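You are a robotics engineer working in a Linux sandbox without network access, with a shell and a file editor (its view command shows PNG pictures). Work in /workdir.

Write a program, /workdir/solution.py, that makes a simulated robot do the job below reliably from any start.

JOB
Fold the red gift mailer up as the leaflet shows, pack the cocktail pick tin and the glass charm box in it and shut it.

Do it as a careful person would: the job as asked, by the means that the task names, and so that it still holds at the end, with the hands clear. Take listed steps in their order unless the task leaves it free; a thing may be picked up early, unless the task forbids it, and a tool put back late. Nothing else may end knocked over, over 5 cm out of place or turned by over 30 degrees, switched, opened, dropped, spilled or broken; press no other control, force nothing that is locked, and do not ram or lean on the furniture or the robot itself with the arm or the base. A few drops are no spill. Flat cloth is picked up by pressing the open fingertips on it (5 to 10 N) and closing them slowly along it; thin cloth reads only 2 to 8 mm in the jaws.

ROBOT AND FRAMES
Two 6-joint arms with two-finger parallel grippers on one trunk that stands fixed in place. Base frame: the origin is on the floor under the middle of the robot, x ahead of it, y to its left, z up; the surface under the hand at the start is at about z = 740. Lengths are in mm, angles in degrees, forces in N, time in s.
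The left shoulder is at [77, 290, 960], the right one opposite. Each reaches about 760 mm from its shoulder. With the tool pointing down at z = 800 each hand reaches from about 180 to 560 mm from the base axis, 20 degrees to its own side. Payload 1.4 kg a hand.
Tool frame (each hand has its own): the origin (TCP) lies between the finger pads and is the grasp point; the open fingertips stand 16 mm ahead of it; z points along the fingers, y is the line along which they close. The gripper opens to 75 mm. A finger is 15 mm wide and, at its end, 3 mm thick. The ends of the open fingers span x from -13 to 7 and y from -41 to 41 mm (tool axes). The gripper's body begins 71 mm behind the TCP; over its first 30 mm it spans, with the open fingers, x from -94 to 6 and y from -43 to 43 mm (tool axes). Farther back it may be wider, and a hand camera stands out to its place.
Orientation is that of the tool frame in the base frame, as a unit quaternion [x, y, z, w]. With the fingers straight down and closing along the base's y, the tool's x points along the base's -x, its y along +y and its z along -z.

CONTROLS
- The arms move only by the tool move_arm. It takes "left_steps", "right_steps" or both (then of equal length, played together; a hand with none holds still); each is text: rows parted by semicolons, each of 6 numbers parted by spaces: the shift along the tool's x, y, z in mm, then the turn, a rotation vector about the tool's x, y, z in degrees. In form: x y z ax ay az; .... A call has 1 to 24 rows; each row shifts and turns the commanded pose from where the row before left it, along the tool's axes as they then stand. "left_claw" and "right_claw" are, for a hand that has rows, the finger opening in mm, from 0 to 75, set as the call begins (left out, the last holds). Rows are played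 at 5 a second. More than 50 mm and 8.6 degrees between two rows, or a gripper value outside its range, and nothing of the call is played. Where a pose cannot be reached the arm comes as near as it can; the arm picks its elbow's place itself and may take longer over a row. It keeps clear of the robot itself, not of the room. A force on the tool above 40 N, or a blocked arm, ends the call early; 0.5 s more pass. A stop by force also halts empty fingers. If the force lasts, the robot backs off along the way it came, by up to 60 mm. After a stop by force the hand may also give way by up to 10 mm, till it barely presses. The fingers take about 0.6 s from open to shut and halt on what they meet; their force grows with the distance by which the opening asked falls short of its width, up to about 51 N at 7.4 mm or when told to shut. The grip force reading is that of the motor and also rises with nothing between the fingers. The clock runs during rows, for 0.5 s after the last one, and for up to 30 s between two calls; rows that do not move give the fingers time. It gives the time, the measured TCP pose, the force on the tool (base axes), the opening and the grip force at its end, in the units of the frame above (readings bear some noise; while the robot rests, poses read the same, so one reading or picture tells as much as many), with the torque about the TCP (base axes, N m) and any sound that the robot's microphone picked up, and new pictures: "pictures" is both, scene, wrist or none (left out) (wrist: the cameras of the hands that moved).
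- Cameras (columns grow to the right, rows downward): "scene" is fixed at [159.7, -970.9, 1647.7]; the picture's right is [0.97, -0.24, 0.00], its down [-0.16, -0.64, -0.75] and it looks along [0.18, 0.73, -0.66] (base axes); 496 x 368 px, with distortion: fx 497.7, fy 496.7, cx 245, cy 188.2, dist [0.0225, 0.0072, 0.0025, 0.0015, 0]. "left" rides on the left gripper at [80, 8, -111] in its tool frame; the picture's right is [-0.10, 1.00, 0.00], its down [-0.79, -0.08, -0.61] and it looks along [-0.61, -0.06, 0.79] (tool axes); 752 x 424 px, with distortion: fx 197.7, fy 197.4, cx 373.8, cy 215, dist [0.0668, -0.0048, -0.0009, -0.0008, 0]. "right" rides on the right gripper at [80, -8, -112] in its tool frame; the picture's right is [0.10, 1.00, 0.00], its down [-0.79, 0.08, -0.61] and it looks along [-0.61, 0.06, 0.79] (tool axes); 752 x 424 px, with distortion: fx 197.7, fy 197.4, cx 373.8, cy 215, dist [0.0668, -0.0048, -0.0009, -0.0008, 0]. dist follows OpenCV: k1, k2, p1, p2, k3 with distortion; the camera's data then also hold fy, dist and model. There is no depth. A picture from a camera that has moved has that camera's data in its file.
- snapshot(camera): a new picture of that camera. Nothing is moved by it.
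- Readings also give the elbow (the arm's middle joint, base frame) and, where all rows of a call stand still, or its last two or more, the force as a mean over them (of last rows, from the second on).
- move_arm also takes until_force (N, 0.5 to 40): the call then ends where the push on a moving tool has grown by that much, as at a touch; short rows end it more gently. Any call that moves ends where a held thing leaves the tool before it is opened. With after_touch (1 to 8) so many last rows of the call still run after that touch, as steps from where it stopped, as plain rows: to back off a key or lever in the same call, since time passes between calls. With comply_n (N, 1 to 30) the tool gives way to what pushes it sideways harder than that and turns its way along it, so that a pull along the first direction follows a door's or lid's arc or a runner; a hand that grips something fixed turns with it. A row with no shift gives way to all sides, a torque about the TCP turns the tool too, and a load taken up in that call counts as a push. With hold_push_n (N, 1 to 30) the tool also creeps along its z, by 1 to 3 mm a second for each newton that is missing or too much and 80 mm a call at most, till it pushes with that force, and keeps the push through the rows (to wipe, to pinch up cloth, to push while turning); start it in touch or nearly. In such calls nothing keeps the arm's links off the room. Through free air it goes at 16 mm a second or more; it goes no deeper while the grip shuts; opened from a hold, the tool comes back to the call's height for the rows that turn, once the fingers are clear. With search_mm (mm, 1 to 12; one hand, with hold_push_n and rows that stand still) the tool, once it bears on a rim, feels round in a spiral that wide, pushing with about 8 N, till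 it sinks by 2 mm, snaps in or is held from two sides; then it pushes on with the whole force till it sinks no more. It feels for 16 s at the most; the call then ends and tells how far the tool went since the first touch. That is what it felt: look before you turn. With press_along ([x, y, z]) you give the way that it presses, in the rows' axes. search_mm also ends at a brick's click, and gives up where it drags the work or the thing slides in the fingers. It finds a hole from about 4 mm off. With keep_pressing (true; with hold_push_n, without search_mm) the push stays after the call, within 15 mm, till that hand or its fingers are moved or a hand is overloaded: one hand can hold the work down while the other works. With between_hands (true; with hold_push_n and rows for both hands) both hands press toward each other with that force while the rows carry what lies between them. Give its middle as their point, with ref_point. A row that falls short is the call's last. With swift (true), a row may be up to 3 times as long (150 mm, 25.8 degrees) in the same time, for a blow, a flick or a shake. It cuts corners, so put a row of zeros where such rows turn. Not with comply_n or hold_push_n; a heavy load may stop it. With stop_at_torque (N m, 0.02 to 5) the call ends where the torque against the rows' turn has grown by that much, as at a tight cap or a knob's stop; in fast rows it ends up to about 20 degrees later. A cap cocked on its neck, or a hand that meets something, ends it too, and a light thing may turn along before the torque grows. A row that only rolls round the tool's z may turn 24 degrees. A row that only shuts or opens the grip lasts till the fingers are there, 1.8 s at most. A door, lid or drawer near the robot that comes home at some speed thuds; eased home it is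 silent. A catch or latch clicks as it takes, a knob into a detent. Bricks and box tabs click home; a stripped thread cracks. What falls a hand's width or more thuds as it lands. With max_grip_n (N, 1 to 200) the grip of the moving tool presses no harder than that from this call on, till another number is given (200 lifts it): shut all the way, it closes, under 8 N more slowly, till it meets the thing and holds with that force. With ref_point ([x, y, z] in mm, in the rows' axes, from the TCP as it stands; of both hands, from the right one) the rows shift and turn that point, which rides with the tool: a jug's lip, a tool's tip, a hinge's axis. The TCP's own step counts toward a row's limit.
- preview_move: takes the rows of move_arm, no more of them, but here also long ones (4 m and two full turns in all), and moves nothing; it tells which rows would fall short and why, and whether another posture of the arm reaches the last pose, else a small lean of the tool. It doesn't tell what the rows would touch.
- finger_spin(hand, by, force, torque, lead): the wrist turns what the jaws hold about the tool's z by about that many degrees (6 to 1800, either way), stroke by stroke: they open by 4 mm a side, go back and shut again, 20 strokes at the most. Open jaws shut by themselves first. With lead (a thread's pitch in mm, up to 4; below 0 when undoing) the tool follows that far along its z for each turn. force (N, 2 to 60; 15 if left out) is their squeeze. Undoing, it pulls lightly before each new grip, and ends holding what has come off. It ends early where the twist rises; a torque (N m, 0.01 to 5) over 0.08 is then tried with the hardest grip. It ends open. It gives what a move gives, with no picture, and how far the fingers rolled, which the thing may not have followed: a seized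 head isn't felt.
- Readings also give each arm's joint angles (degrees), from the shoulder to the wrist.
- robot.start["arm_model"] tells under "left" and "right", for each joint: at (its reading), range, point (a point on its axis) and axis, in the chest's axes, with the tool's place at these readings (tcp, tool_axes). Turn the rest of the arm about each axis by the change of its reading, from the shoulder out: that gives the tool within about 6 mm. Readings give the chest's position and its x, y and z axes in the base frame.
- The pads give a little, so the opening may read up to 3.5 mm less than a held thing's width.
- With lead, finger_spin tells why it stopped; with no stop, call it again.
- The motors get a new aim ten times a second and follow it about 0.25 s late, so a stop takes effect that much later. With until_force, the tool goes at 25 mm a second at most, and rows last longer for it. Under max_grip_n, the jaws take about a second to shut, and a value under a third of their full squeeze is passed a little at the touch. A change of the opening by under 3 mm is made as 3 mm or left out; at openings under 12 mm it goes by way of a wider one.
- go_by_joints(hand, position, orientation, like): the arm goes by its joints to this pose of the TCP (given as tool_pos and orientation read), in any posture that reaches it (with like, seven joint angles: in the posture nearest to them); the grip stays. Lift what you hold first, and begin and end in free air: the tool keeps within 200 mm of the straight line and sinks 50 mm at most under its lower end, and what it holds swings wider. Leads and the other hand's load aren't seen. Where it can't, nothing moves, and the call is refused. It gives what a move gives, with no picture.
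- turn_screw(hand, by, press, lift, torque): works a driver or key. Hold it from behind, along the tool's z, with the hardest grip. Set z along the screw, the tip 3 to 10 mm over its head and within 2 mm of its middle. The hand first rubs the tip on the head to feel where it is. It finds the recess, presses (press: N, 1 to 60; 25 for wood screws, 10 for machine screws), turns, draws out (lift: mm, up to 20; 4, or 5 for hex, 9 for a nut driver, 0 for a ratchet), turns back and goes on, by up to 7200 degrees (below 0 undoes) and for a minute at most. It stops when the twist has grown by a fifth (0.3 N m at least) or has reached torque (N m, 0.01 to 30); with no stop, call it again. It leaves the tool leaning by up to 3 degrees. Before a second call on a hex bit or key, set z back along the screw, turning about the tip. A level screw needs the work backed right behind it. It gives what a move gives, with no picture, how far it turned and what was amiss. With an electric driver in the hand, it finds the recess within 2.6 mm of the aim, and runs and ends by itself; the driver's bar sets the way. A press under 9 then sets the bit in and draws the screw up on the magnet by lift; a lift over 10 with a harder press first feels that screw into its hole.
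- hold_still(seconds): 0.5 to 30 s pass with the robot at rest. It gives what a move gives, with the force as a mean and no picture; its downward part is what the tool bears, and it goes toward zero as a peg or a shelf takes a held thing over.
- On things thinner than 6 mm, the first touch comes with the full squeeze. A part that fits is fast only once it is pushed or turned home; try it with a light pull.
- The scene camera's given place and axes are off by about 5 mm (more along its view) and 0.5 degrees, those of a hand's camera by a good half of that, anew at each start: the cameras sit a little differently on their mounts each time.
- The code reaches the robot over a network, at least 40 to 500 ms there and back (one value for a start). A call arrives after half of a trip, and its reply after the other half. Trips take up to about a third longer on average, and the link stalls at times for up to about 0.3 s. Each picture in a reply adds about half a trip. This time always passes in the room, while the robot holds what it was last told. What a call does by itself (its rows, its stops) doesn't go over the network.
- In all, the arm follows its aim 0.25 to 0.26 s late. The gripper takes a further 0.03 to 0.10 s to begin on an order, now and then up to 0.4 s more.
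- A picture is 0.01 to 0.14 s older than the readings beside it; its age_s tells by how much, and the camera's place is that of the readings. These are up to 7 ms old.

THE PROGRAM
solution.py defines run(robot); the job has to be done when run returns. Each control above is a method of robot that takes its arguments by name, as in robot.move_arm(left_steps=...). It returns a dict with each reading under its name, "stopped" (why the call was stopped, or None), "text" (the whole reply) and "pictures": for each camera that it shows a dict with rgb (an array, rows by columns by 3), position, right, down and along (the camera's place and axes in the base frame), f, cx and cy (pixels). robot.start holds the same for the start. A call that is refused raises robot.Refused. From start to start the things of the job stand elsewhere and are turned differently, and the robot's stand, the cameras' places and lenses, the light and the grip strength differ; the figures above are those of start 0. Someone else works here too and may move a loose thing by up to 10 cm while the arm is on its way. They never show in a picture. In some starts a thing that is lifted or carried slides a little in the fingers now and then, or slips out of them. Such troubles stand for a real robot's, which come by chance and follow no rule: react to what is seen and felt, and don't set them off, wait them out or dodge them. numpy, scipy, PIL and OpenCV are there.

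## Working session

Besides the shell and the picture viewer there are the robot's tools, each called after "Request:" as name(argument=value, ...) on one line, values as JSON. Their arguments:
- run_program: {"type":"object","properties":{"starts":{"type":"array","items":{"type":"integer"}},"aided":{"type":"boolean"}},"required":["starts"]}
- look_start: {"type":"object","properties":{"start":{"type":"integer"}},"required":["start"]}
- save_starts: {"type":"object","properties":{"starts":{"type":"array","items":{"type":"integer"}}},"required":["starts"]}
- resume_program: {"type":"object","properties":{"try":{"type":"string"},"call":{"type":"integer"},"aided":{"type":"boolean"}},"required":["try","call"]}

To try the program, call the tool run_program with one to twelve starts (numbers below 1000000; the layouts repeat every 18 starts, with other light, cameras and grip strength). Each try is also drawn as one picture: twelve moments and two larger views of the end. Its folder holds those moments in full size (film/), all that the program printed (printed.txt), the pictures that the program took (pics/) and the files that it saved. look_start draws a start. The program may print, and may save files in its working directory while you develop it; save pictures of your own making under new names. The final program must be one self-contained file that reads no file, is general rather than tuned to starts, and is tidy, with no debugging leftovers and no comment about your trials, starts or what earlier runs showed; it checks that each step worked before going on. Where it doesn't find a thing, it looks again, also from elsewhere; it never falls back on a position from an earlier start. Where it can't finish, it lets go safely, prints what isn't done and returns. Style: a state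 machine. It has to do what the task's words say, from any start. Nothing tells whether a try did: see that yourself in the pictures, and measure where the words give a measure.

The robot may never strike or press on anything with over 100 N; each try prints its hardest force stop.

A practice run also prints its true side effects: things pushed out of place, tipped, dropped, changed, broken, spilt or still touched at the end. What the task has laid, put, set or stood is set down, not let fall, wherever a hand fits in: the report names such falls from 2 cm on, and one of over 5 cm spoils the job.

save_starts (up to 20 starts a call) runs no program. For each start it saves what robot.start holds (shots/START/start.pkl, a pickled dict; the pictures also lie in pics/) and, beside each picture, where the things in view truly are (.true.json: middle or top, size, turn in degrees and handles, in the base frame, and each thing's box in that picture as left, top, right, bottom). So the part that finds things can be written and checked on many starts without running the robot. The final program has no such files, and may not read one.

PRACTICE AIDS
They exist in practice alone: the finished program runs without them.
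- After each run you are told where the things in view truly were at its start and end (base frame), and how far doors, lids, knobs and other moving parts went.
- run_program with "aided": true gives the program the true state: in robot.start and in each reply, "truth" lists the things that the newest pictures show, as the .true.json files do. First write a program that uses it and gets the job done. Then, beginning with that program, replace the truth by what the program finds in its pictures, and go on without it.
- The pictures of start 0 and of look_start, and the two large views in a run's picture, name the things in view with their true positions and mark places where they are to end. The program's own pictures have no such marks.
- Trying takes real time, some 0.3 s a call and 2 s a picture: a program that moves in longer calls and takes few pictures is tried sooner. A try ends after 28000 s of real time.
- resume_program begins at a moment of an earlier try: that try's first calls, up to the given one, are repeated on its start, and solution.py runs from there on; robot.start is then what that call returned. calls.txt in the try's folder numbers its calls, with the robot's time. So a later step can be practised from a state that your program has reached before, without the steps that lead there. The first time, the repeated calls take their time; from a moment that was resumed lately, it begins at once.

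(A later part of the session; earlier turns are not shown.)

```bash
cd /workdir; ls; cat lib1.py
```

```text
avg.npy
cam.py
col0.py
col1.py
col2.py
colS.pkl
colx.npy
crop.py
dry.py
e1.py
e10.py
e11.py
e12.py
e13.py
e14.py
e15.py
e16.py
e17.py
e18.py
e19.py
e2.py
e20.py
e21.py
e22.py
e23.py
e24.py
e25.py
e26.py
e27.py
e28.py
e29.py
e3.py
e30.py
e31.py
e32.py
e4.py
e5.py
e6.py
e7.py
e8.py
e9.py
fit0.py
fit1.py
fits.pkl
geo0.py
kin.py
lastpics.py
lay.pkl
lg.py
lib0.py
lib1.py
model.py
mont.py
o.sh
out.txt
pics
plan.py
runs
shots
solution.py
st.py
start0
t1.py
t10.py
t11.py
t12.py
t2.py
t3.py
t4.py
t5.py
t6.py
t7.py
t8.py
t9.py
v
import numpy as np, cv2, pickle, time, json
from scipy.spatial.transform import Rotation as Rot
from scipy.ndimage import map_coordinates, gaussian_filter
np.set_printoptions(precision=1, suppress=True, linewidth=220)
SIDES=('left','right'); J6=[0,1,3,4,5,6]; A=lambda *x: np.array(x,float)
def rv(v):
    v=np.radians(np.asarray(v,float)); t=np.sqrt(v@v)
    if t<1e-12: return np.eye(3)
    a=v/t; K=np.array([[0,-a[2],a[1]],[a[2],0,-a[0]],[-a[1],a[0],0]]); return np.eye(3)+np.sin(t)*K+(1-np.cos(t))*K@K
def lg(R): return np.degrees(cv2.Rodrigues(R)[0].ravel())
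def unit(v): v=np.array(v,float); return v/np.linalg.norm(v)
def frame(z,x):
    z=unit(z); x=unit(np.array(x,float)-np.dot(x,z)*z); return np.column_stack([x,np.cross(z,x),z])
DOWN=frame([0,0,-1],[-1,0,0]); TIP=A(0,0,16)
KP=A(80,80,80,10,10,10); FLEX=A(.05,.03,.08,.55,.3,.3); FR=A(.4,.8,.6,.45,.45,.35)
class Arm:
    def __init__(s,m,chest):
        s.at=np.array(m['at'])[J6]; s.P=np.array(m['point'])[J6]+chest; s.A=np.array(m['axis'])[J6]; s.A/=np.linalg.norm(s.A,axis=1)[:,None]
        s.tcp=np.array(m['tcp'])+chest; s.R=Rot.from_matrix(np.array(m['tool_axes']).T).as_matrix(); s.rng=np.array(m['range'])[J6]
    def fk(s,q,full=False):
        R=np.eye(3); t=np.zeros(3); P=[];Ax=[]
        for i in range(6):
            P.append(R@s.P[i]+t); Ax.append(R@s.A[i])
            Q=rv(s.A[i]*(q[i]-s.at[i])); t=t+R@(s.P[i]-Q@s.P[i]); R=R@Q
        return (R@s.tcp+t,R@s.R)+((np.array(P),np.array(Ax)) if full else ())
    def jac(s,q):
        p,R,P,Ax=s.fk(q,True); return p,R,np.vstack([np.cross(Ax,p-P).T*np.pi/180,Ax.T])
    def ik(s,p,R,q):
        q=np.array(q,float); W=A(1,1,1,3,3,3)
        for it in range(40):
            p0,R0,J=s.jac(q); e=np.r_[p-p0,lg(R@R0.T)]*W
            if e@e<1e-4: break
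            J=J*W[:,None]; d=np.linalg.solve(J.T@J+1e-3*np.eye(6),J.T@e); q+=d*min(1,25/abs(d).max())
        return q,np.sqrt(e@e)
    def margin(s,q): return np.minimum(q-s.rng[:,0],s.rng[:,1]-q)
    def sag(s,q):
        p,R,P,Ax=s.fk(q,True)
        ms=[(1,1.2,(P[1]+P[2])/2),(2,1.0,(P[2]+P[3])/2),(3,0.45,P[4]),(4,0.4,P[5]),(5,0.7,P[5]+R[:,2]*40)]
        return np.array([sum(m*((c[0]-P[i,0])*Ax[i,1]-(c[1]-P[i,1])*Ax[i,0]) for j,m,c in ms if j>=i) for i in range(6)])*9.81e-3*A(0,.03,.08,.55,.3,0)
def camRt(p): return np.column_stack([p['right'],p['down'],p['along']]),np.array(p['position'],float)
def proj(p,X,Rt):
    X=(np.asarray(X,float)-Rt[1])@Rt[0]; z=np.maximum(X[...,2],1)
    x=X[...,0]/z; y=X[...,1]/z; k1,k2,p1,p2,k3=p['dist']; r2=np.minimum(x*x+y*y,9)
    g=1+k1*r2+k2*r2**2+k3*r2**3
    return np.stack([p['f']*(x*g+2*p1*x*y+p2*(r2+2*x*x))+p['cx'],p['fy']*(y*g+p1*(r2+2*y*y)+2*p2*x*y)+p['cy']],-1)
HALF=[(0,-109.5),(5,-110.8),(8.7,-114.5),(10,-119.5),(90,-119.5),(90,-117),(115,-116),(141,-102),(141,-59),(141,-56.5),(156.3,-56.5),(156.3,-53),(163,-52.5),(223,-50),
 (223,50),(163,52.5),(156.3,53),(156.3,56.5),(141,56.5),(141,59),(141,101),(116,115),(90,117),(90,119.5),(82.3,119.5),(100,125.5),(118,141),(134.5,166),(134.5,201),(82.3,219),(82.3,228),(77,228),(77,262),(74,273),(66,280),(55,283),(0,283)]
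def samples(half,step=4):
    P=np.array(half,float); P=np.vstack([P,(P*[-1,1])[::-1][1:-1]]); pts=[];nr=[]
    for i in range(len(P)):
        a,b=P[i],P[(i+1)%len(P)]; L=np.linalg.norm(b-a)
        if L<9: continue
        k=int((L-4)//step)+1; d=(b-a)/L
        for t in np.linspace(3,L-3,k): pts.append([*(a+t*d),2.5]); nr.append([d[1],-d[0],0])
    return np.array(pts),np.array(nr)
BX,BN=samples(HALF)
def edges(p,X,N,Rt,rng,ch):
    q=proj(p,X,Rt); n=proj(p,X+0.5*N,Rt)-q
    T=np.cross(N,[0,0,1.]); t=proj(p,X+0.5*T,Rt)-q; t/=np.linalg.norm(t,axis=1)[:,None]+1e-9
    m=np.stack([t[:,1],-t[:,0]],1); m*=np.sign((m*n).sum(1))[:,None]
    s=np.arange(-rng-3,rng+3.01,0.5); g=q[:,None]+s[None,:,None]*m[:,None]; H,W=ch[0].shape; Xc=(X-Rt[1])@Rt[0]
    ok=(g[...,0].min(1)>1)&(g[...,0].max(1)<W-2)&(g[...,1].min(1)>1)&(g[...,1].max(1)<H-2)&(Xc[:,2]>0.3*np.linalg.norm(Xc,axis=1))
    r,G=[map_coordinates(c,[g[...,1],g[...,0]],order=1,mode='nearest') for c in ch]
    d=r[:,:-4]-r[:,4:]; d=d[:,4:-4]; k=d.argmax(1); i=np.arange(len(k))
    kk=np.clip(k,1,d.shape[1]-2); a,b,c=d[i,kk-1],d[i,kk],d[i,kk+1]
    off=s[kk+6]+0.5*np.clip(0.5*(a-c)/np.minimum(a-2*b+c,-1e-6),-1,1)
    ok&=(k==kk)&(r[i,kk+1]>0.42)&(r[i,kk+11]<0.36)&(G[i,kk+11]>0.9*G[i,kk+1])&(b>0.08)
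    return ok,q+off[:,None]*m,m
def chans(p):
    f=gaussian_filter(p['rgb'].astype(np.float32),(0.7,0.7,0)); return (f[...,0]-f[...,1])/(f[...,0]+10),f[...,1]
def fitcam(p,X,N,Rt,rngs=(20,12,7,4,3,3)):
    R,t=Rt; ch=chans(p)
    for rng in rngs:
        ok,e,m=edges(p,X,N,(R,t),rng,ch)
        if ok.sum()<20: return None
        for it in range(3):
            def res(x): return ((proj(p,X[ok],(rv(x[3:])@R,t+x[:3]))-e[ok])*m[ok]).sum(1)
            r0=res(np.zeros(6)); J=np.stack([(res(np.eye(6)[k]*0.01)-r0)/0.01 for k in range(6)],1)
            w=1/(1+(r0/(0.2*rng))**2); Hs=J.T@(w[:,None]*J); x=-np.linalg.solve(Hs+0.01*np.eye(6),J.T@(w*r0))
            R=rv(x[3:])@R; t=t+x[:3]
    return (R,t),ok,r0,Hs
class Bot:
    def __init__(s,robot):
        s.r=robot; s.last=robot.start; s.log=[robot.start]; s.out=open('out.txt','w'); s.n=0
        s.arm={h:Arm(robot.start['arm_model'][h],A(0,0,960)) for h in SIDES} if 'arm_model' in robot.start else None
        s.cmd={h:s.meas(h) for h in SIDES}
        s.cal={h:np.zeros(12) for h in SIDES}; s.obs={h:[] for h in SIDES}; s.loc={h:np.zeros(3) for h in SIDES}
        s.aim={}; s.qaim={}; s.tau={h:np.zeros(6) for h in SIDES}; s.Fi={h:np.zeros(3) for h in SIDES}; s.ff=1; s.fr={h:np.zeros(6) for h in SIDES}; s.bias={h:np.zeros(6) for h in SIDES}; s.T={}; s.note(robot.start)
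    def dump(s,name):
        pickle.dump({k:getattr(s,k) for k in ('tau','arm','cmd','cal','obs','loc','T','M','n','aim','qaim','fr','bias','Fi')}|{'arm':{h:vars(a) for h,a in s.arm.items()}},open(name+'.pkl','wb'))
    def load(s,path):
        d=pickle.load(open(path,'rb')); s.__dict__.update(d); s.arm={}
        for h in SIDES: s.arm[h]=Arm.__new__(Arm); s.arm[h].__dict__.update(d['arm'][h])
    def p(s,*a): print(*a,file=s.out,flush=True)
    def note(s,r):
        for t in r.get('truth',[]): s.T[t['name'].replace('red gift mailer ','')]=dict(t,n=s.n)
    def call(s,name,**kw):
        r=getattr(s.r,name)(**kw); s.log.append(r); s.n+=1; s.note(r)
        if 'left_tool_pos' in r: s.last=r
        return r
    def truth_pose(s):
        m=s.T['red gift mailer']; s.M=(A(*m['centre'][:2],740),rv([0,0,m['yaw']]))
    def W(s,*u): return s.M[0]+s.M[1]@A(*u)
    def meas(s,h,r=None):
        r=r or s.last; return np.array(r[h+'_tool_pos'],float),Rot.from_quat(r[h+'_orientation']).as_matrix()
    def q(s,h,r=None): return np.array((r or s.last)[h+'_joint angles'])[J6]
    def true(s,h,r=None):
        a=s.arm[h]; p,R=s.meas(h,r); q,_=a.ik(p,R,s.q(h,r)); p,R=a.fk(q+s.cal[h][:6]+a.sag(q)-(s.tau[h]*FLEX if r is None else 0)); return p+s.loc[h],R
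    def tip(s,h,y=0):
        p,R=s.true(h); return s.M[1].T@(p+R@(TIP+[0,y,0])-s.M[0])
    def toread(s,h,p,R,q):
        a=s.arm[h]; qt,e=a.ik(p-s.loc[h],R,q+s.cal[h][:6]); q=qt-s.cal[h][:6]-a.sag(qt); return *a.fk(q),q,e
    def camera(s,h,pic,r=None):
        p0,R0=s.meas(h,r); C,c=camRt(pic); p,R=s.true(h,r); m=s.cal[h][6:]
        return R@rv(m[3:])@R0.T@C, p+R@(R0.T@(c-p0)+m[:3])
    def calib(s,h,pic,X=None,N=None):
        X=BX if X is None else X; N=BN if N is None else N
        f=fitcam(pic,X@s.M[1].T+s.M[0],N@s.M[1].T,s.camera(h,pic))
        if f is None or np.median(abs(f[2]))>.5: s.p('calib failed'); return
        s.obs[h].append((f[0],f[3],{k:pic[k] for k in pic if k!='rgb'},{k:v for k,v in s.last.items() if k.startswith(h)}))
        sig=A(2,2,2,3.5,2,3,.7,.7,1.5,.3,.3,.3)
        def res(x):
            s.cal[h]=x; o=[x/sig]
            for (C,c),H,p,r in s.obs[h]:
                C1,c1=s.camera(h,p,r); e=np.r_[c1-c,lg(C1@C.T)]
                Cv=np.linalg.inv(H)*1.+np.diag(A(1,1,1,.2,.2,.2)**2); o.append(np.linalg.solve(np.linalg.cholesky(Cv),e))
            return np.concatenate(o)
        x=s.cal[h].copy()
        for it in range(2):
            r0=res(x); J=np.stack([(res(x+np.eye(12)[k]*.05)-r0)/.05 for k in range(12)],1); x=x-np.linalg.lstsq(J,r0,rcond=None)[0]
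        r0=res(x); s.p('calib',h,f[1].sum(),x,r0[-6:])
    def rows(s,h,way,lin,ang):
        a=s.arm[h]; cp,cR=s.cmd[h]; out=[]
        if s.aim.get(h) is None:
            p,R=s.true(h); s.aim[h]=(p+R@TIP,R,np.zeros(3))
        p,R,F=s.aim[h]; q=s.q(h); qp=s.toread(h,p-R@TIP,R,q)[2]
        for w_ in way:
            p1,R1=w_[:2]; F1=w_[2] if len(w_)>2 else np.zeros(3)
            w=lg(R.T@R1); k=max(1,int(np.ceil(max(np.linalg.norm(p1-p)/lin,np.linalg.norm(w)/ang,np.linalg.norm(F1-F)/2.5)-.05)))
            for i in range(1,k+1):
                Ri=R@rv(w*i/k); pi=p+(p1-p)*i/k; _,_,q,e=s.toread(h,pi-Ri@TIP,Ri,q)
                t,Q,P,Ax=a.fk(q,True)
                tau=np.cross(Ax,t+Q@TIP-P)@(F+(F1-F)*i/k)/1000
                t1,Q1=a.fk(q+np.degrees(tau/KP)); sc=min(1,118/(np.linalg.norm(t1-t)+1e-6),22.5/(np.linalg.norm(lg(Q.T@Q1))+1e-6)); tau=tau*sc
                s.fr[h]=np.clip(s.fr[h]+(q-qp)*2,-FR,FR); qp=q
                s.tau[h]=tau; qc=q+np.degrees(tau/KP)+tau*FLEX+s.fr[h]*s.ff+s.bias[h]; np_,nR=a.fk(qc)
                if e>.5 or a.margin(qc).min()<5: s.p('  LIMIT',h,qc,round(e,1))
                d=np.r_[cR.T@(np_-cp),lg(cR.T@nR)]; m=int(np.ceil(max(np.linalg.norm(d[:3])/49,np.linalg.norm(d[3:])/8.5,.1)))
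                for _ in range(m):
                    out.append(np.r_[cR.T@(np_-cp)/(m-_),d[3:]/m]); cp=cp+cR@out[-1][:3]; cR=cR@rv(d[3:]/m)
            p,R,F=p1,R1,F1
        s.aim[h]=(p,R,F); s.qaim[h]=q
        return out
    def P(s,u,R,F=(0,0,0),y=0):
        return (s.M[0]+s.M[1]@(np.array(u,float)-R[:,1]*y),s.M[1]@R,s.M[1]@np.array(F,float))
    def go(s,left=None,right=None,lin=35,ang=7.5,still=0,again=2,**kw):
        rows={h:s.rows(h,w if isinstance(w,list) else [w],lin,ang) for h,w in (('left',left),('right',right)) if w is not None}
        n=max(len(r) for r in rows.values())+still
        for h in rows: rows[h]+= [np.zeros(6)]*(n-len(rows[h]))
        pics=kw.pop('pictures',None)
        for i in range(0,n,24):
            a={h+'_steps':';'.join(' '.join('%.3f'%x for x in r) for r in rows[h][i:i+24]) for h in rows}
            if pics and i+24>=n: a['pictures']=pics
            s.call('move_arm',**a,**kw)
            for h in rows:
                p,R=s.cmd[h]
                for r in rows[h][i:i+24]: p=p+R@r[:3]; R=R@rv(r[3:])
                s.cmd[h]=(p,R)
            ex=[l for l in s.last['text'].split('\n') if not any(l.startswith(k) for k in ('clock','left_','right_','chest','left joints allow','right joints allow'))]
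            if ex: s.p('   >>',ex)
            if s.last['stopped'] or any('out of reach' in l for l in ex):
                for h in rows: s.cmd[h]=s.meas(h); s.aim[h]=None; s.tau[h]=np.zeros(6)
                if 'left the tool' in str(s.last['stopped']) and again:
                    last=lambda w:w[-1] if isinstance(w,list) else w
                    return s.go(last(left),last(right),lin,ang,still,again=again-1,**kw,**({'pictures':pics} if pics else {}))
                raise Halt
            s.last['cmd']=dict(s.cmd); s.last['fr']=dict(s.fr); s.last['aim']=dict(s.aim)
        return s.last
    def settle(s,h,u,R,n=2,tol=1,y=0,**kw):
        s.go(**{h:s.P(u,R,y=y)},**kw)
        for i in range(n):
            if np.linalg.norm(u-s.tip(h,y))<tol: break
            q=s.arm[h].ik(*s.meas(h),s.q(h))[0]; s.bias[h]=s.bias[h]+(s.qaim[h]-q)*.8; s.go(**{h:s.P(u,R,y=y)})
    def force(s,h):
        a=s.arm[h]; q=a.ik(*s.meas(h),s.q(h))[0]; qc=a.ik(*s.cmd[h],q)[0]; t,Q,P,Ax=a.fk(q,True)
        J=np.cross(Ax,t+Q@TIP-P)/1000/KP[:,None]; w=1/FR
        return s.M[1].T@np.linalg.lstsq(J*w[:,None],np.radians(qc-q-s.bias[h])*w,rcond=None)[0]
    def ang(s):
        return ' '.join(''.join(w[0] for w in k.split())+'=%d'%t['now'] for k,t in sorted(s.T.items()) if 'now' in t and t['n']==s.n and abs(t['now'])>.5)
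    def show(s,tag='',hs=SIDES,y=0):
        o=f"{s.n} {tag}"
        for h in hs:
            p,R=s.true(h); Q=s.M[1].T
            o+=f" | {h[0]} {s.tip(h,y)}"+(f" e{Q@(p+R@TIP-s.aim[h][0])}" if s.aim.get(h) else '')+f" F{s.force(h)}"
        m=s.T['red gift mailer']; d=s.M[1].T@(m['centre']-s.M[0])
        s.p(o,'|',s.ang(),'M(%d %d %d %d %d)'%(*d.round(),m['yaw'],m['tilt']) if m['n']==s.n else '')
    def snap(s,c): return s.call('snapshot',camera=c)['pictures'][c]
    def save(s): pickle.dump(s.log,open('log.pkl','wb'))
def tool(az,tilt,xaz):
    """Fingers point down, leaning so that they aim toward azimuth az by tilt; tool x (camera side) toward azimuth xaz."""
    a=np.radians(az); return rv(A(np.sin(a),-np.cos(a),0)*tilt)@frame([0,0,-1],[np.cos(np.radians(xaz)),np.sin(np.radians(xaz)),0])
PARK={'left':(A(330,330,900),DOWN),'right':(A(330,-330,900),DOWN)}
def prologue(b):
    b.truth_pose(); b.go(**PARK,left_claw=0,right_claw=0,pictures='scene')
    for h,sg in (('left',-1),('right',1)):
        for u,R in (([sg*60,40,100],tool(90,10,-90+sg*20)),([sg*20,60,70],tool(90+sg*80,25,-90+sg*80)),([sg*10,20,80],tool(90-sg*40,15,-90-sg*30)),([sg*60,0,60],tool(90,30,-90))):
            b.go(**{h:b.P(u,R)},pictures='wrist',still=1); b.calib(h,b.last['pictures'][h])
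        b.go(**{h:PARK[h]})
def cs(a): return np.cos(np.radians(a)),np.sin(np.radians(a))
def scoop(b,h,edge,az,r0,xaz,steps,t0=10,F=5,y0=16,tag='scoop'):
    """edge: point on the free edge; az: way to the hinge; steps: (angle, radius, push, tilt)"""
    d=A(*cs(az),0); E=A(*edge,0); Z=A(0,0,1); R=tool(az,t0,xaz); y=-y0*np.sign(R[:,1]@d)
    b.go(**{h:b.P(E-10*d+20*Z,R,y=y),h+'_claw':30})
    b.settle(h,E-9*d+8*Z,R,y=y,n=1)
    b.go(**{h:b.P(E-8*d,R,-3*Z,y)},lin=3,still=1); z0=b.tip(h,y)[2]
    b.go(**{h:[b.P(E-7*d+z0*Z,R,-1.5*Z,y),b.P(E+z0*Z,R,F*d-1.5*Z,y)]},lin=3); b.show(tag+' push',[h],y)
    E=E+d*((b.tip(h,y)-E)@d)+z0*Z
    way=[]
    for a,r,f,t in steps:
        c,s=cs(a); e=-d*c+Z*s; way.append(b.P(E+r0*d+r*e,tool(az,t,xaz),-f*e,y))
    b.go(**{h:way},lin=6); b.show(tag+' lift',[h],y)
    return y
class W:
    """Waypoint: fingertip u, tool R, set force F, finger offset y, constrained direction n."""
    def __init__(s,u,R,F=(0,0,0),y=0,n=None): s.u=np.array(u,float); s.R=R; s.F=np.array(F,float); s.y=y; s.n=None if n is None else unit(n)
def stiff(b,h):
    t,Q,P,Ax=b.arm[h].fk(b.q(h),True); J=np.cross(Ax,t+Q@TIP-P)@b.M[1]/1000
    return np.linalg.inv(J.T@(J/KP[:,None]))/1000
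def track(b,left=None,right=None,cap=8,gain=.8,keep=False,tag=None,lin=12,hold=None,**kw):
    ways={h:(w if isinstance(w,list) else [w]) for h,w in (('left',left),('right',right)) if w is not None}
    if not hasattr(b,'Fi'): b.Fi={h:np.zeros(3) for h in SIDES}
    for h in ways:
        if not keep and h!=hold: b.Fi[h]=np.zeros(3)
    for i in range(max(len(w) for w in ways.values())):
        cur={h:w[min(i,len(w)-1)] for h,w in ways.items()}; a={}
        for h,w in cur.items():
            u=w.u
            if w.n is not None: u=u+w.n*((b.tip(h,w.y)-u)@w.n if getattr(w,'float',False) else 0); b.Fi[h]-=w.n*(b.Fi[h]@w.n)
            a[h]=b.P(u,w.R,w.F+b.Fi[h],w.y)
        b.go(**a,lin=lin,**kw)
        for h,w in cur.items():
            e=w.u-b.tip(h,w.y); Pn=np.eye(3) if w.n is None else np.eye(3)-np.outer(w.n,w.n)
            F=b.Fi[h]+gain*Pn@stiff(b,h)@Pn@e; b.Fi[h]=F*min(1,cap/(np.linalg.norm(F)+1e-9))
        if tag is not None: b.p(b.n,tag,*[f'{h[0]} {b.tip(h,w.y)} e{b.tip(h,w.y)-w.u} Fi{b.Fi[h]}' for h,w in cur.items()],b.ang(),b.mp())
def _mp(s):
    m=s.T['red gift mailer']; d=s.M[1].T@(m['centre']-s.M[0]); y0=np.degrees(np.arctan2(s.M[1][1,0],s.M[1][0,0]))
    return 'M(%d %d %d y%d t%d)'%(*d.round(),round(m['yaw']-y0),m['tilt']) if m['n']==s.n else ''
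Bot.mp=_mp
def tool2(tu,tv,xaz):
    """Fingers aim tu degrees toward +u and tv toward +v."""
    z=unit([np.tan(np.radians(tu)),np.tan(np.radians(tv)),-1]); return tool(np.degrees(np.arctan2(z[1],z[0])),np.degrees(np.arccos(-z[2])),xaz)
def low(R): return 1+max(-7*R[2,0],6*R[2,0])
def engage(b,h,edge,az,R,F=6,y0=31,tag=None):
    d=A(*cs(az),0); E=A(*edge,0); Z=A(0,0,1); y=-y0*np.sign(R[:,1]@d); z0=low(R)
    b.go(**{h:b.P(E-8*d+20*Z,R,y=y),h+'_claw':2*y0-2})
    b.settle(h,E-7*d+(z0+5)*Z,R,y=y,n=1)
    b.go(**{h:b.P(E-6*d+z0*Z,R,-4*Z,y)},lin=3,still=1); z0=b.tip(h,y)[2]
    for f,fz in ((1,3),(3,3),(F,3),(F,1)):
        b.go(**{h:b.P(E+z0*Z,R,f*d-fz*Z,y)},lin=3)
    if tag: b.show(tag+' push z0=%.1f'%z0,[h],y)
    return y,E+d*((b.tip(h,y)-E)@d)+z0*Z
def guard(f):
    def run(robot):
        b=Bot(robot)
        try: f(b)
        except Halt: b.p('HALT')
        b.dump('s1'); b.save()
    return run
class Halt(Exception): pass
def press(b,h,uv,R,N=18,op=0,z=2.5):
    b.go(**{h:b.P([*uv,20],R),h+'_claw':op})
    b.go(**{h:b.P([*uv,z],R,[0,0,-2])},lin=8)
    u=b.tip(h); b.go(**{h:b.P(u,R,[0,0,-N])}); b.Fi[h]=np.zeros(3)
    return W(b.tip(h),R,[0,0,-N],n=[0,0,1])
def blade(az,under,lean,xaz): return tool(az,under,xaz)@rv([0,-lean,0])
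def yo(R,az,op): return -(op/2+1)*np.sign(R[:,1]@A(*cs(az),0))
HAND={1:'right',-1:'left'}; Z=A(0,0,1)
def tr(b,ways,**kw): track(b,ways.get('left'),ways.get('right'),**kw)
def lift(b,*hs,dz=25):
    for h in hs: b.Fi[h]=np.zeros(3)
    R={h:b.M[1].T@b.aim[h][1] for h in hs}
    b.go(**{h:[b.P(b.tip(h),R[h]),b.P(b.tip(h)+dz*Z,R[h])] for h in hs})
def drag(b,X,Y,yaw,N=9,tag=None):
    Rs={HAND[s]:blade(0,0,22,90-90*s) for s in (1,-1)}; U={HAND[s]:A(140*s,-22,3) for s in (1,-1)}
    b.go(**{h:b.P(U[h]+30*Z,Rs[h]) for h in SIDES},left_claw=0,right_claw=0)
    b.go(**{h:b.P(U[h]+2*Z,Rs[h],-2*Z) for h in SIDES},lin=8)
    b.go(**{h:b.P(b.tip(h),Rs[h],-N*Z) for h in SIDES}); U={h:b.tip(h) for h in SIDES}
    o,Q=b.M; y0=np.degrees(np.arctan2(Q[1,0],Q[0,0])); d=A(X,Y,740)-o; k=int(max(np.linalg.norm(d)/25,abs(yaw-y0)/7))+1
    for h in SIDES: b.Fi[h]=np.zeros(3)
    for t in list(np.arange(1,k+1)/k)+[1]*5:
        b.M=(o+d*t,rv([0,0,y0+(yaw-y0)*t])); e={h:(U[h]-b.tip(h))*[1,1,0] for h in SIDES}
        if t==1 and max(np.linalg.norm(x) for x in e.values())<4: break
        tr(b,{h:W(U[h],Rs[h],-N*Z+.4*N*e[h]/max(4,np.linalg.norm(e[h])),n=Z) for h in SIDES},keep=True,cap=4,tag=tag)
    lift(b,*SIDES); b.truth_pose(); b.p('dragged',b.M[0],b.T['red gift mailer']['yaw'])
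def engage(b,h,edge,az,R,F=6,op=60,tag=None):
    d=A(*cs(az),0); E=A(*edge,0); y=yo(R,az,op); z0=low(R)
    b.go(**{h:b.P(E-13*d+20*Z,R,y=y),h+'_claw':op})
    b.settle(h,E-13*d+(z0+5)*Z,R,y=y,n=1)
    b.go(**{h:b.P(E-13*d+z0*Z,R,-6*Z,y)},lin=3,still=1); t0=b.tip(h,y); z0=t0[2]
    b.go(**{h:[b.P(E-10*d+z0*Z,R,-3*Z,y),b.P(E-3*d+z0*Z,R,2*d-3*Z,y)]+[b.P(E+z0*Z,R,f*d-3*Z,y) for f in np.arange(2,F+.1,.7)]},lin=1.5); t1=b.tip(h,y)
    b.go(**{h:b.P(E+z0*Z,R,F*d-Z,y)},lin=3); t=b.tip(h,y)
    if tag: b.p(b.n,tag,*['(%.1f %.1f)'%((x-E)@d,x[2]) for x in (t0,t1,t)],b.mp())
    return y,E+d*((t-E)@d)+z0*Z
def yaw_of(b): return np.degrees(np.arctan2(b.M[1][1,0],b.M[1][0,0]))
def fold(b,h,C,e0,t0,r,angles,R,F,y,hold=None,f=0,slack=12,tag=None,cap=9,give=(1,1),side=lambda a:0,**kw):
    """Carries the fingertip round the hinge through C; e0, t0: radial and tangent at 0; F(a): push toward the hinge."""
    e0=np.array(e0,float); t0=np.array(t0,float); ax=np.cross(e0,t0); rad=r if callable(r) else (lambda a:r); dr=dx=0
    for a in angles:
        c,s=cs(a); e=e0*c+t0*s; t=t0*c-e0*s; Ra=R(a) if callable(R) else R
        w={h:b.P(C+(rad(a)+dr)*e+dx*ax,Ra,f*t-(F(a) if callable(F) else F)*e+side(a),y)}
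        if hold: w[hold[0]]=b.P(hold[1].u,hold[1].R,hold[1].F+b.Fi[hold[0]],hold[1].y)
        b.go(**w,lin=12,**kw); p=b.tip(h,y)-C; an=np.degrees(np.arctan2(p@t0,p@e0)); an=a+(an-a+180)%360-180; rr=np.hypot(p@t0,p@e0)
        f=np.clip(f+.7*(t@stiff(b,h)@t)*np.radians(a-an)*rr,-2,cap); dr=np.clip(give[0]*(rr-rad(a)),-slack,slack); dx=np.clip(give[1]*(p@ax),-slack,slack)
        if hold:
            g,H=hold; Pn=np.eye(3)-np.outer(H.n,H.n); G=b.Fi[g]+.8*Pn@stiff(b,g)@Pn@(H.u-b.tip(g,H.y)); b.Fi[g]=G*min(1,8/(np.linalg.norm(G)+1e-9))
        if tag: b.p(b.n,tag,'%d: %.0f r%+.1f x%+.1f f%.1f'%(a,an,rr-rad(a),p@ax,f),b.ang(),b.mp())
    return f
def flick(b,h,C,e0,t0,r,angles,R,F,f,y,side=lambda a:0,lin=14,**kw):
    e0=np.array(e0,float); t0=np.array(t0,float); w=[]
    for a in angles:
        c,s=cs(a); e=e0*c+t0*s; t=t0*c-e0*s
        w.append(b.P(C+r*e,R(a) if callable(R) else R,f(a)*t-F(a)*e+side(a),y))
    b.go(**{h:w},lin=lin,**kw); p=b.tip(h,y)-C
    return np.degrees(np.arctan2(p@t0,p@e0)),np.hypot(p@t0,p@e0)-r
def now(b,k): return b.T[k]['now']
def bwang(b):
    m=b.T['red gift mailer']; Q=rv([0,0,m['yaw']]); t=b.T['lid']; p=Q.T@(np.array(t['centre'])-m['centre']); c,s=cs(t['now'])
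    return np.degrees(np.arctan2(p[2],p[1]-56.5)-np.arctan2(54.75*s,63+54.75*c))
Bot.exp=lambda s,*a,**k: None
def claw(b,h,op,n=3,**kw):
    b.call('move_arm',**{h+'_steps':';'.join(['0 0 0 0 0 0']*n),h+'_claw':op},**kw)
    if b.last['stopped']: b.p('claw stopped',b.last['stopped']); b.cmd[h]=b.meas(h)
def press(b,h,uv,R,N=18,op=0,z=2.5):
    b.settle(h,A(*uv,z+9),R,n=1,tol=2,**{h+'_claw':op})
    b.go(**{h:b.P([*uv,z],R,[0,0,-3])},lin=6)
    u=b.tip(h); b.go(**{h:b.P(u,R,[0,0,-N])}); b.Fi[h]=np.zeros(3)
    return W(b.tip(h),R,[0,0,-N],n=[0,0,1])
```

```bash
cd /workdir; cat st.py; cat e32.py; cat o.sh
```

```text
KEY={'fw':'front wall','bw':'back wall','l':'lid','tf':'tuck flap'}
for _k,_s in (('l','left'),('r','right')):
    for _a,_b in (('fe','front ear'),('be','back ear'),('ow','outer wall'),('wt','wall top'),('iw','inner wall'),('lw','lid wing')): KEY[_k+_a]=_s+' '+_b
def angs(b): return {k:b.T[n]['now'] for k,n in KEY.items() if n in b.T}
def allang(b): return ' '.join(f"{k}={b.T[n]['now']:.0f}{'' if b.T[n]['n']==b.n else '?'}" for k,n in KEY.items() if n in b.T and abs(b.T[n]['now'])>1)
def backwall2(b):
    h,g='right','left'; R=tool2(-45,0,-20); y=0; RH=blade(0,0,35,180); bw=now(b,'back wall')
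    pt=lambda u,r,a,c=(62,-18):A(u,c[0]+r*cs(a)[0],c[1]+r*cs(a)[1])
    p0=pt(96,156,bw+3)
    b.go(left=b.P([-198,10,30],RH),right=[b.P([190,60,90],R),b.P(p0+[75,10,5],R),b.P(p0+[0,14,-6],R)],left_claw=50,right_claw=0)
    H=press(b,g,(-198,10),RH,N=20,op=50,z=6)
    f=fold(b,h,A(94,62,-18),(0,1,0),Z,156,np.arange(90,bw+9,-13)[::-1],R,lambda a:np.interp(a,[50,80],[2,0]),y,(g,H),f=.5,give=(.5,0))
    f=fold(b,h,A(94,60,0),(0,1,0),Z,136,(102,114,125),R,0,y,(g,H),f=f,give=(.5,0))
    for u,r in ((80,120),(65,100),(55,80)): f=fold(b,h,A(u,60,2),(0,1,0),Z,r,(125,),R,1,y,(g,H),f=f*1.15,give=(0,0))
    f=fold(b,h,A(55,58,4),(0,1,0),Z,76,(132,139),R,0,y,(g,H),f=f,tag='bw',give=(.5,0),cap=3)
    b.go(right=b.P(A(55,3,56),R,A(0,-.64,-.77)*6),lin=5); b.call('hold_still',seconds=25); b.p('held',b.tip(h),allang(b))
    b.go(right=[b.P(A(55,14,66),R),b.P(A(70,45,85),R),b.P(A(80,85,85),R),b.P(A(170,85,130),R)],lin=20); lift(b,g); b.p('rest %.1f'%bwang(b),allang(b))
def earpt(sg,end,th,a,r,s=14,off=6):
    """end: +1 back, -1 front"""
    c,sn=cs(th); w=A(0,end*c,sn); n=A(0,-end*sn,c); ca,sa=cs(a); U=A(sg,0,0)
    return A(sg*90,end*56.5,1.25)+s*w+r*(U*ca+n*sa)-off*(n*ca-U*sa), n*ca-U*sa
def holder(b,g,uv,N=22):
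    sg=1 if g=='right' else -1; RH=blade(90,11,30,90-90*sg)
    b.go(**{g:[b.P([sg*150,uv[1]-10,110],RH),b.P([uv[0]+sg*15,uv[1]-5,60],RH)],g+'_claw':0})
    return press(b,g,uv,RH,N=N,z=3)
def backear(b,sg,H,top=148):
    h,g=HAND[sg],HAND[-sg]; k='lr'[sg>0]+'be'; R=tool2(-45*sg,0,-90); th=80
    b.go(**{h:[b.P([sg*200,75,70],R),b.P(earpt(sg,1,th,-20,52,16)[0],R)],h+'_claw':0})
    b.settle(h,earpt(sg,1,th,-14,44)[0],R,n=1,tol=2)
    b.exp(**{k:64},skip=k); b.go(**{h:[b.P(earpt(sg,1,th,a,44)[0],R,1.5*earpt(sg,1,th,a,44)[1]) for a in (10,30,48,64)]},lin=8); b.p(b.n,'ear',b.ang(),b.mp())
    b.exp(**{k:30}); R2=lambda a:blade(90,np.interp(a,[30,110],[16,21]),np.interp(a,[30,110],[42,28]),90-90*sg)
    b.go(**{h:[b.P([sg*150,42,18],R),b.P([sg*185,40,25],R),b.P([sg*185,40,25],R2(0)),b.P([sg*155,52,16],R2(0)),b.P([sg*137,51,16],R2(0))]},lin=20); b.p(b.n,'rest',b.ang(),b.mp())
    for a in (40,65,90,115,135,top):
        b.exp(**{k:a}); p,t=earpt(sg,1,th-6*(a>100),a,40,16); b.go(**{h:b.P(p,R2(a),1.5*t)},lin=8); b.p(b.n,'ear',a,b.tip(h)-p,b.ang(),b.mp())
    b.exp(**{k:85})
    b.go(**{h:[b.P(earpt(sg,1,th,a,42,18)[0],R2(a)) for a in (125,100,75)]+[b.P([sg*150,10,60],R2(75))]},lin=12); b.p(b.n,'rest',b.ang(),b.mp())
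def frontear(b,sg,H,top=148,op=46):
    h,g=HAND[sg],HAND[-sg]; k='lr'[sg>0]+'fe'; th=83
    R=lambda a:blade(90,np.interp(a,[40,125],[18,-4]),np.interp(a,[0,70,130],[30,38,30]),90-90*sg); y=-yo(R(0),90,op)
    p=earpt(sg,-1,th,-16,40,18)[0]; b.exp(skip=k)
    b.go(**{h:[b.P([sg*175,0,90],R(0),y=y),b.P([sg*175,-72,60],R(0),y=y),b.P(p+[sg*25,0,12],R(0),y=y)],h+'_claw':op}); b.settle(h,p,R(0),y=y,n=1,tol=2)
    for a in (15,40,65,90,112,130):
        b.exp(**{k:a}); p,t=earpt(sg,-1,th,a,38,18,off=np.interp(a,[30,90,130],[3,7,3])); b.go(**{h:b.P(p,R(a),1.5*t,y)},lin=8); b.p(b.n,'ear',a,b.tip(h,y)-p,b.ang(),b.mp())
    b.exp(**{k:top},skip=k+' fw')
    for o in (34,26):
        b.go(**{h:b.P([sg*59,-60.5+o/2,24],R(130)),h+'_claw':o},lin=5,still=3); b.p(b.n,'pinch',o,b.tip(h),b.ang(),b.mp())
    b.exp(**{k:120}); b.go(**{h:b.P([sg*64,-42,24],R(130)),h+'_claw':op},lin=5,still=2); b.exp(**{k:85})
    b.go(**{h:[b.P([sg*85,-42,28],R(110)),b.P([sg*110,-45,40],R(90)),b.P([sg*150,-45,90],R(90))]},lin=12); b.p(b.n,'rest',b.ang(),b.mp())
def frontear(b,sg,top=150,th=83,r=33,a0=30):
    h=HAND[sg]; k='lr'[sg>0]+'fe'
    R=lambda a:rv([90-th,0,0])@tool(0,0,-90-sg*(90-a)); p=lambda a,s=36:earpt(sg,-1,th,a,r,s,0)[0]
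    b.exp(skip=k); b.go(**{h:[b.P([sg*165,-30,100],R(110)),b.P(p(5,75),R(a0))],h+'_claw':36}); b.settle(h,p(5,64),R(a0),n=1,tol=2)
    b.go(**{h:b.P(p(5),R(a0))},lin=8); b.p(b.n,'down',b.tip(h)-p(5),b.ang(),b.mp())
    b.exp(**{k:a0}); b.go(**{h:b.P(p(a0),R(a0)),h+'_claw':0},lin=4,still=2,max_grip_n=15); b.p(b.n,'shut',b.tip(h)-p(a0),b.ang(),b.mp(),b.last[h+'_opening'])
    for a in (60,90,120,top):
        b.exp(**{k:a}); b.go(**{h:[b.P(p(x),R(x)) for x in (a-20,a-10,a)]},lin=8); b.p(b.n,'ear',a,b.tip(h)-p(a),b.ang(),b.mp())
    b.call('hold_still',seconds=4); b.exp(**{k:85})
    b.go(**{h:[b.P(p(x),R(x)) for x in np.linspace(top,88,7)]},lin=8); b.p(b.n,'back',b.ang(),b.mp())
    claw(b,h,24,max_grip_n=200); b.go(**{h:[b.P(p(88,75),R(88)),b.P([sg*165,-30,100],R(110))]},lin=12); b.p(b.n,'rest',b.ang(),b.mp())
def sidehold(b,g,u=135,N=18):
    sg=1 if g=='right' else -1; RH=blade(90,5,25,90-90*sg)
    b.go(**{g:[b.P([sg*(u+40),-5,100],RH),b.P([sg*(u+15),-5,40],RH)],g+'_claw':40})
    return press(b,g,(sg*u,-5),RH,N=N,z=4,op=40)
def uphold(b,sg):
    h=HAND[sg]; R=tool2(-45*sg,0,-90+70*sg); pt=lambda u,r,a:A(sg*u,60+r*cs(a)[0],r*cs(a)[1]); b.exp(skip='rlw llw l')
    b.go(**{h:[b.P([sg*200,0,110],R),b.P(pt(185,140,56),R),b.P(pt(102,136,56),R)],h+'_claw':0})
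    b.exp(bw=90); b.go(**{h:[b.P(pt(102,136,a),R) for a in (70,82,93)]},lin=10); b.p('up',b.ang(),b.mp())
    b.exp(bw=85); b.go(**{h:[b.P(pt(102,136,78),R),b.P(pt(190,136,76),R)]},lin=20); b.p('rest',b.ang(),b.mp())
def basehold(b,g,u=28,N=22):
    sg=1 if g=='right' else -1; RH=blade(90+90*sg,10,24,270); b.exp(skip='base')
    b.go(**{g:[b.P([sg*170,-30,120],RH),b.P([sg*(u+15),-25,100],RH)],g+'_claw':0})
    return press(b,g,(sg*u,-2),RH,N=N,z=3.5)
def side1(b,sg,H):
    h,g=HAND[sg],HAND[-sg]; k='lr'[sg>0]; az=90+90*sg; R=lambda un:blade(az,un,20,270); U=A(sg,0,0); C=A(sg*93.3,0,1.25); op=56
    b.exp(skip=f'{k}iw {k}wt {k}ow'); b.go(**{h:b.P([sg*215,0,60],R(8))})
    y,E=engage(b,h,(sg*223,0),az,R(8),F=6,op=op,tag='eng'); r=np.linalg.norm(E-C)
    b.exp(**{k+'ow':50}); a,dr=flick(b,h,C,U,Z,r,(8,18,30,42,52),lambda a:R(8+a*.3),lambda a:np.interp(a,[20,50],[6,2.5]),lambda a:1.5,y); b.p('flick',a,dr,b.ang(),b.mp())
    return y,R,C,U
def wallpt(u,th,s): return A(u,-56.5-s*cs(th)[0],1.25+s*cs(th)[1])
def pinchwall(b,g,u=52,th=84):
    sg=1 if g=='right' else -1; R=blade(90,90-th,24,90-90*sg); b.exp(skip='fw')
    b.go(**{g:[b.P([sg*150,-55,120],R),b.P(wallpt(sg*(u+22),th,100),R)],g+'_claw':36}); b.settle(g,wallpt(sg*(u+12),th,72),R,n=1,tol=2)
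    b.go(**{g:b.P(wallpt(sg*u,th,36),R)},lin=9); claw(b,g,0,n=5,max_grip_n=30); b.p('pinch',b.tip(g),b.last[g+'_opening'],b.ang(),b.mp())
def side(b,sg,u=38):
    h,g=HAND[sg],HAND[-sg]; k='lr'[sg>0]; az=90+90*sg; U=A(sg,0,0); C=A(sg*93.3,0,1.25); R=lambda un,le:blade(az,un,le,270); RG=lambda un:blade(90,un,24,90+90*sg)
    b.exp(skip=f'{k}iw {k}wt {k}ow'); b.go(**{h:[b.P([sg*215,-20,110],R(30,10)),b.P([sg*245,-25,30],R(45,10))],h+'_claw':0})
    pinchwall(b,g); p0=b.tip(g); b.exp(skip=f'{k}iw {k}wt {k}ow fw')
    b.go(**{g:b.P(p0+[0,9,38],RG(-4))},lin=8); b.p('lifted',b.tip(g),b.ang(),b.mp())
    b.settle(h,A(sg*240,-25,10),R(45,10),n=1,tol=2); b.go(**{h:b.P([sg*210,-25,8],R(45,10))},lin=8); b.p('under',b.tip(h),b.ang(),b.mp()); b.snap(h)
    pg=A(p0[0],-56.5,p0[2])
    b.go(**{g:b.P(pg,RG(0),-3*Z),h:b.P([sg*207,-22,16],R(45,10))},lin=6); p=b.tip(g); b.go(**{g:b.P([pg[0],pg[1],p[2]],RG(0),-16*Z)}); b.p('down',b.tip(g),b.ang(),b.mp())
    b.snap('scene'); b.truth_pose()
    for a,op in ((15,0),(30,0),(50,20),(70,44),(90,66)):
        b.exp(**{k+'ow':a}); c,s=cs(a); Ra=R(np.interp(a,[30,90],[45,30]),np.interp(a,[30,80],[10,24]))
        b.go(**{h:b.P(C+np.interp(a,[15,90],[114,104])*(c*U+s*Z)+3*(s*U-c*Z)+A(0,np.interp(a,[0,50],[-22,0]),0),Ra,1.2*(c*Z-s*U),-yo(Ra,az,op)),h+'_claw':op},lin=12); b.p(b.n,'ow',a,b.ang(),b.mp())
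    b.dump('s0'); b.p('calls',b.n)
def roll(b,sg):
    h,g=HAND[sg],HAND[-sg]; k='lr'[sg>0]; az=90+90*sg; U=A(sg,0,0); R=lambda un,le=24:blade(az,un,le,270); b.Fi[h]=np.zeros(3)
    for ps,r,un,op,f in ((110,39,30,66,2),(130,38,28,66,2),(150,38,25,66,2),(170,38,22,66,2),(190,39,19,62,2),(205,40,16,54,2),(220,41,13,44,2),(235,42,9,33,2),(250,42,5,22,2),(262,42,2,14,1)):
        c,s=cs(ps); n=s*U-c*Z; p=A(sg*np.interp(ps,[90,200],[92,87.5]),0,66)+r*(c*U+s*Z)+3*n; y=-yo(R(un),az,op); b.exp(**{k+'wt':min(90,ps-90),k+'iw':max(0,ps-180)})
        tr(b,{h:W(p,R(un),A(0,0,-f*n[2]) if ps>180 else -f*n,y)},keep=True,cap=4,gain=.6,lin=6,still=1,**{h+'_claw':op}); b.p(b.n,'roll',ps,b.tip(h,y)-p,b.Fi[h],b.last[h+'_opening'],b.ang(),b.mp())
    b.go(**{h:b.P([sg*90,0,23],R(0)),h+'_claw':0},lin=3,still=6,max_grip_n=12); b.p(b.n,'lock',b.tip(h),b.last[h+'_opening'],b.ang(),b.mp()); b.snap(h)
    for F in (8,16,24): b.go(**{h:b.P(b.tip(h),R(0),-F*Z)},still=2); b.p(b.n,'push',b.tip(h),b.last[h+'_opening'],b.ang(),b.mp())
    b.go(**{h:b.P(b.tip(h),R(0))})
    claw(b,h,30,max_grip_n=200); b.p(b.ang()); b.go(**{h:[b.P([sg*90,-20,80],R(0)),b.P([sg*150,-30,110],R(0))]},lin=12); b.snap(h); b.p('rest',b.ang(),b.mp())
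def go32(b):
    side(b,1); roll(b,1)
@guard
def run(b):
    b.load('/workdir/runs/053_start10/s1.pkl'); b.snap('scene'); b.truth_pose()
    H=sidehold(b,'left',160); uphold(b,1); lift(b,'left',dz=90); b.dump('s00'); b.p('calls',b.n); go32(b); b.p('calls',b.n)
d=$(ls -d runs/* | sort | tail -1); echo $d; cut -c1-${1:-250} $d/out.txt
```

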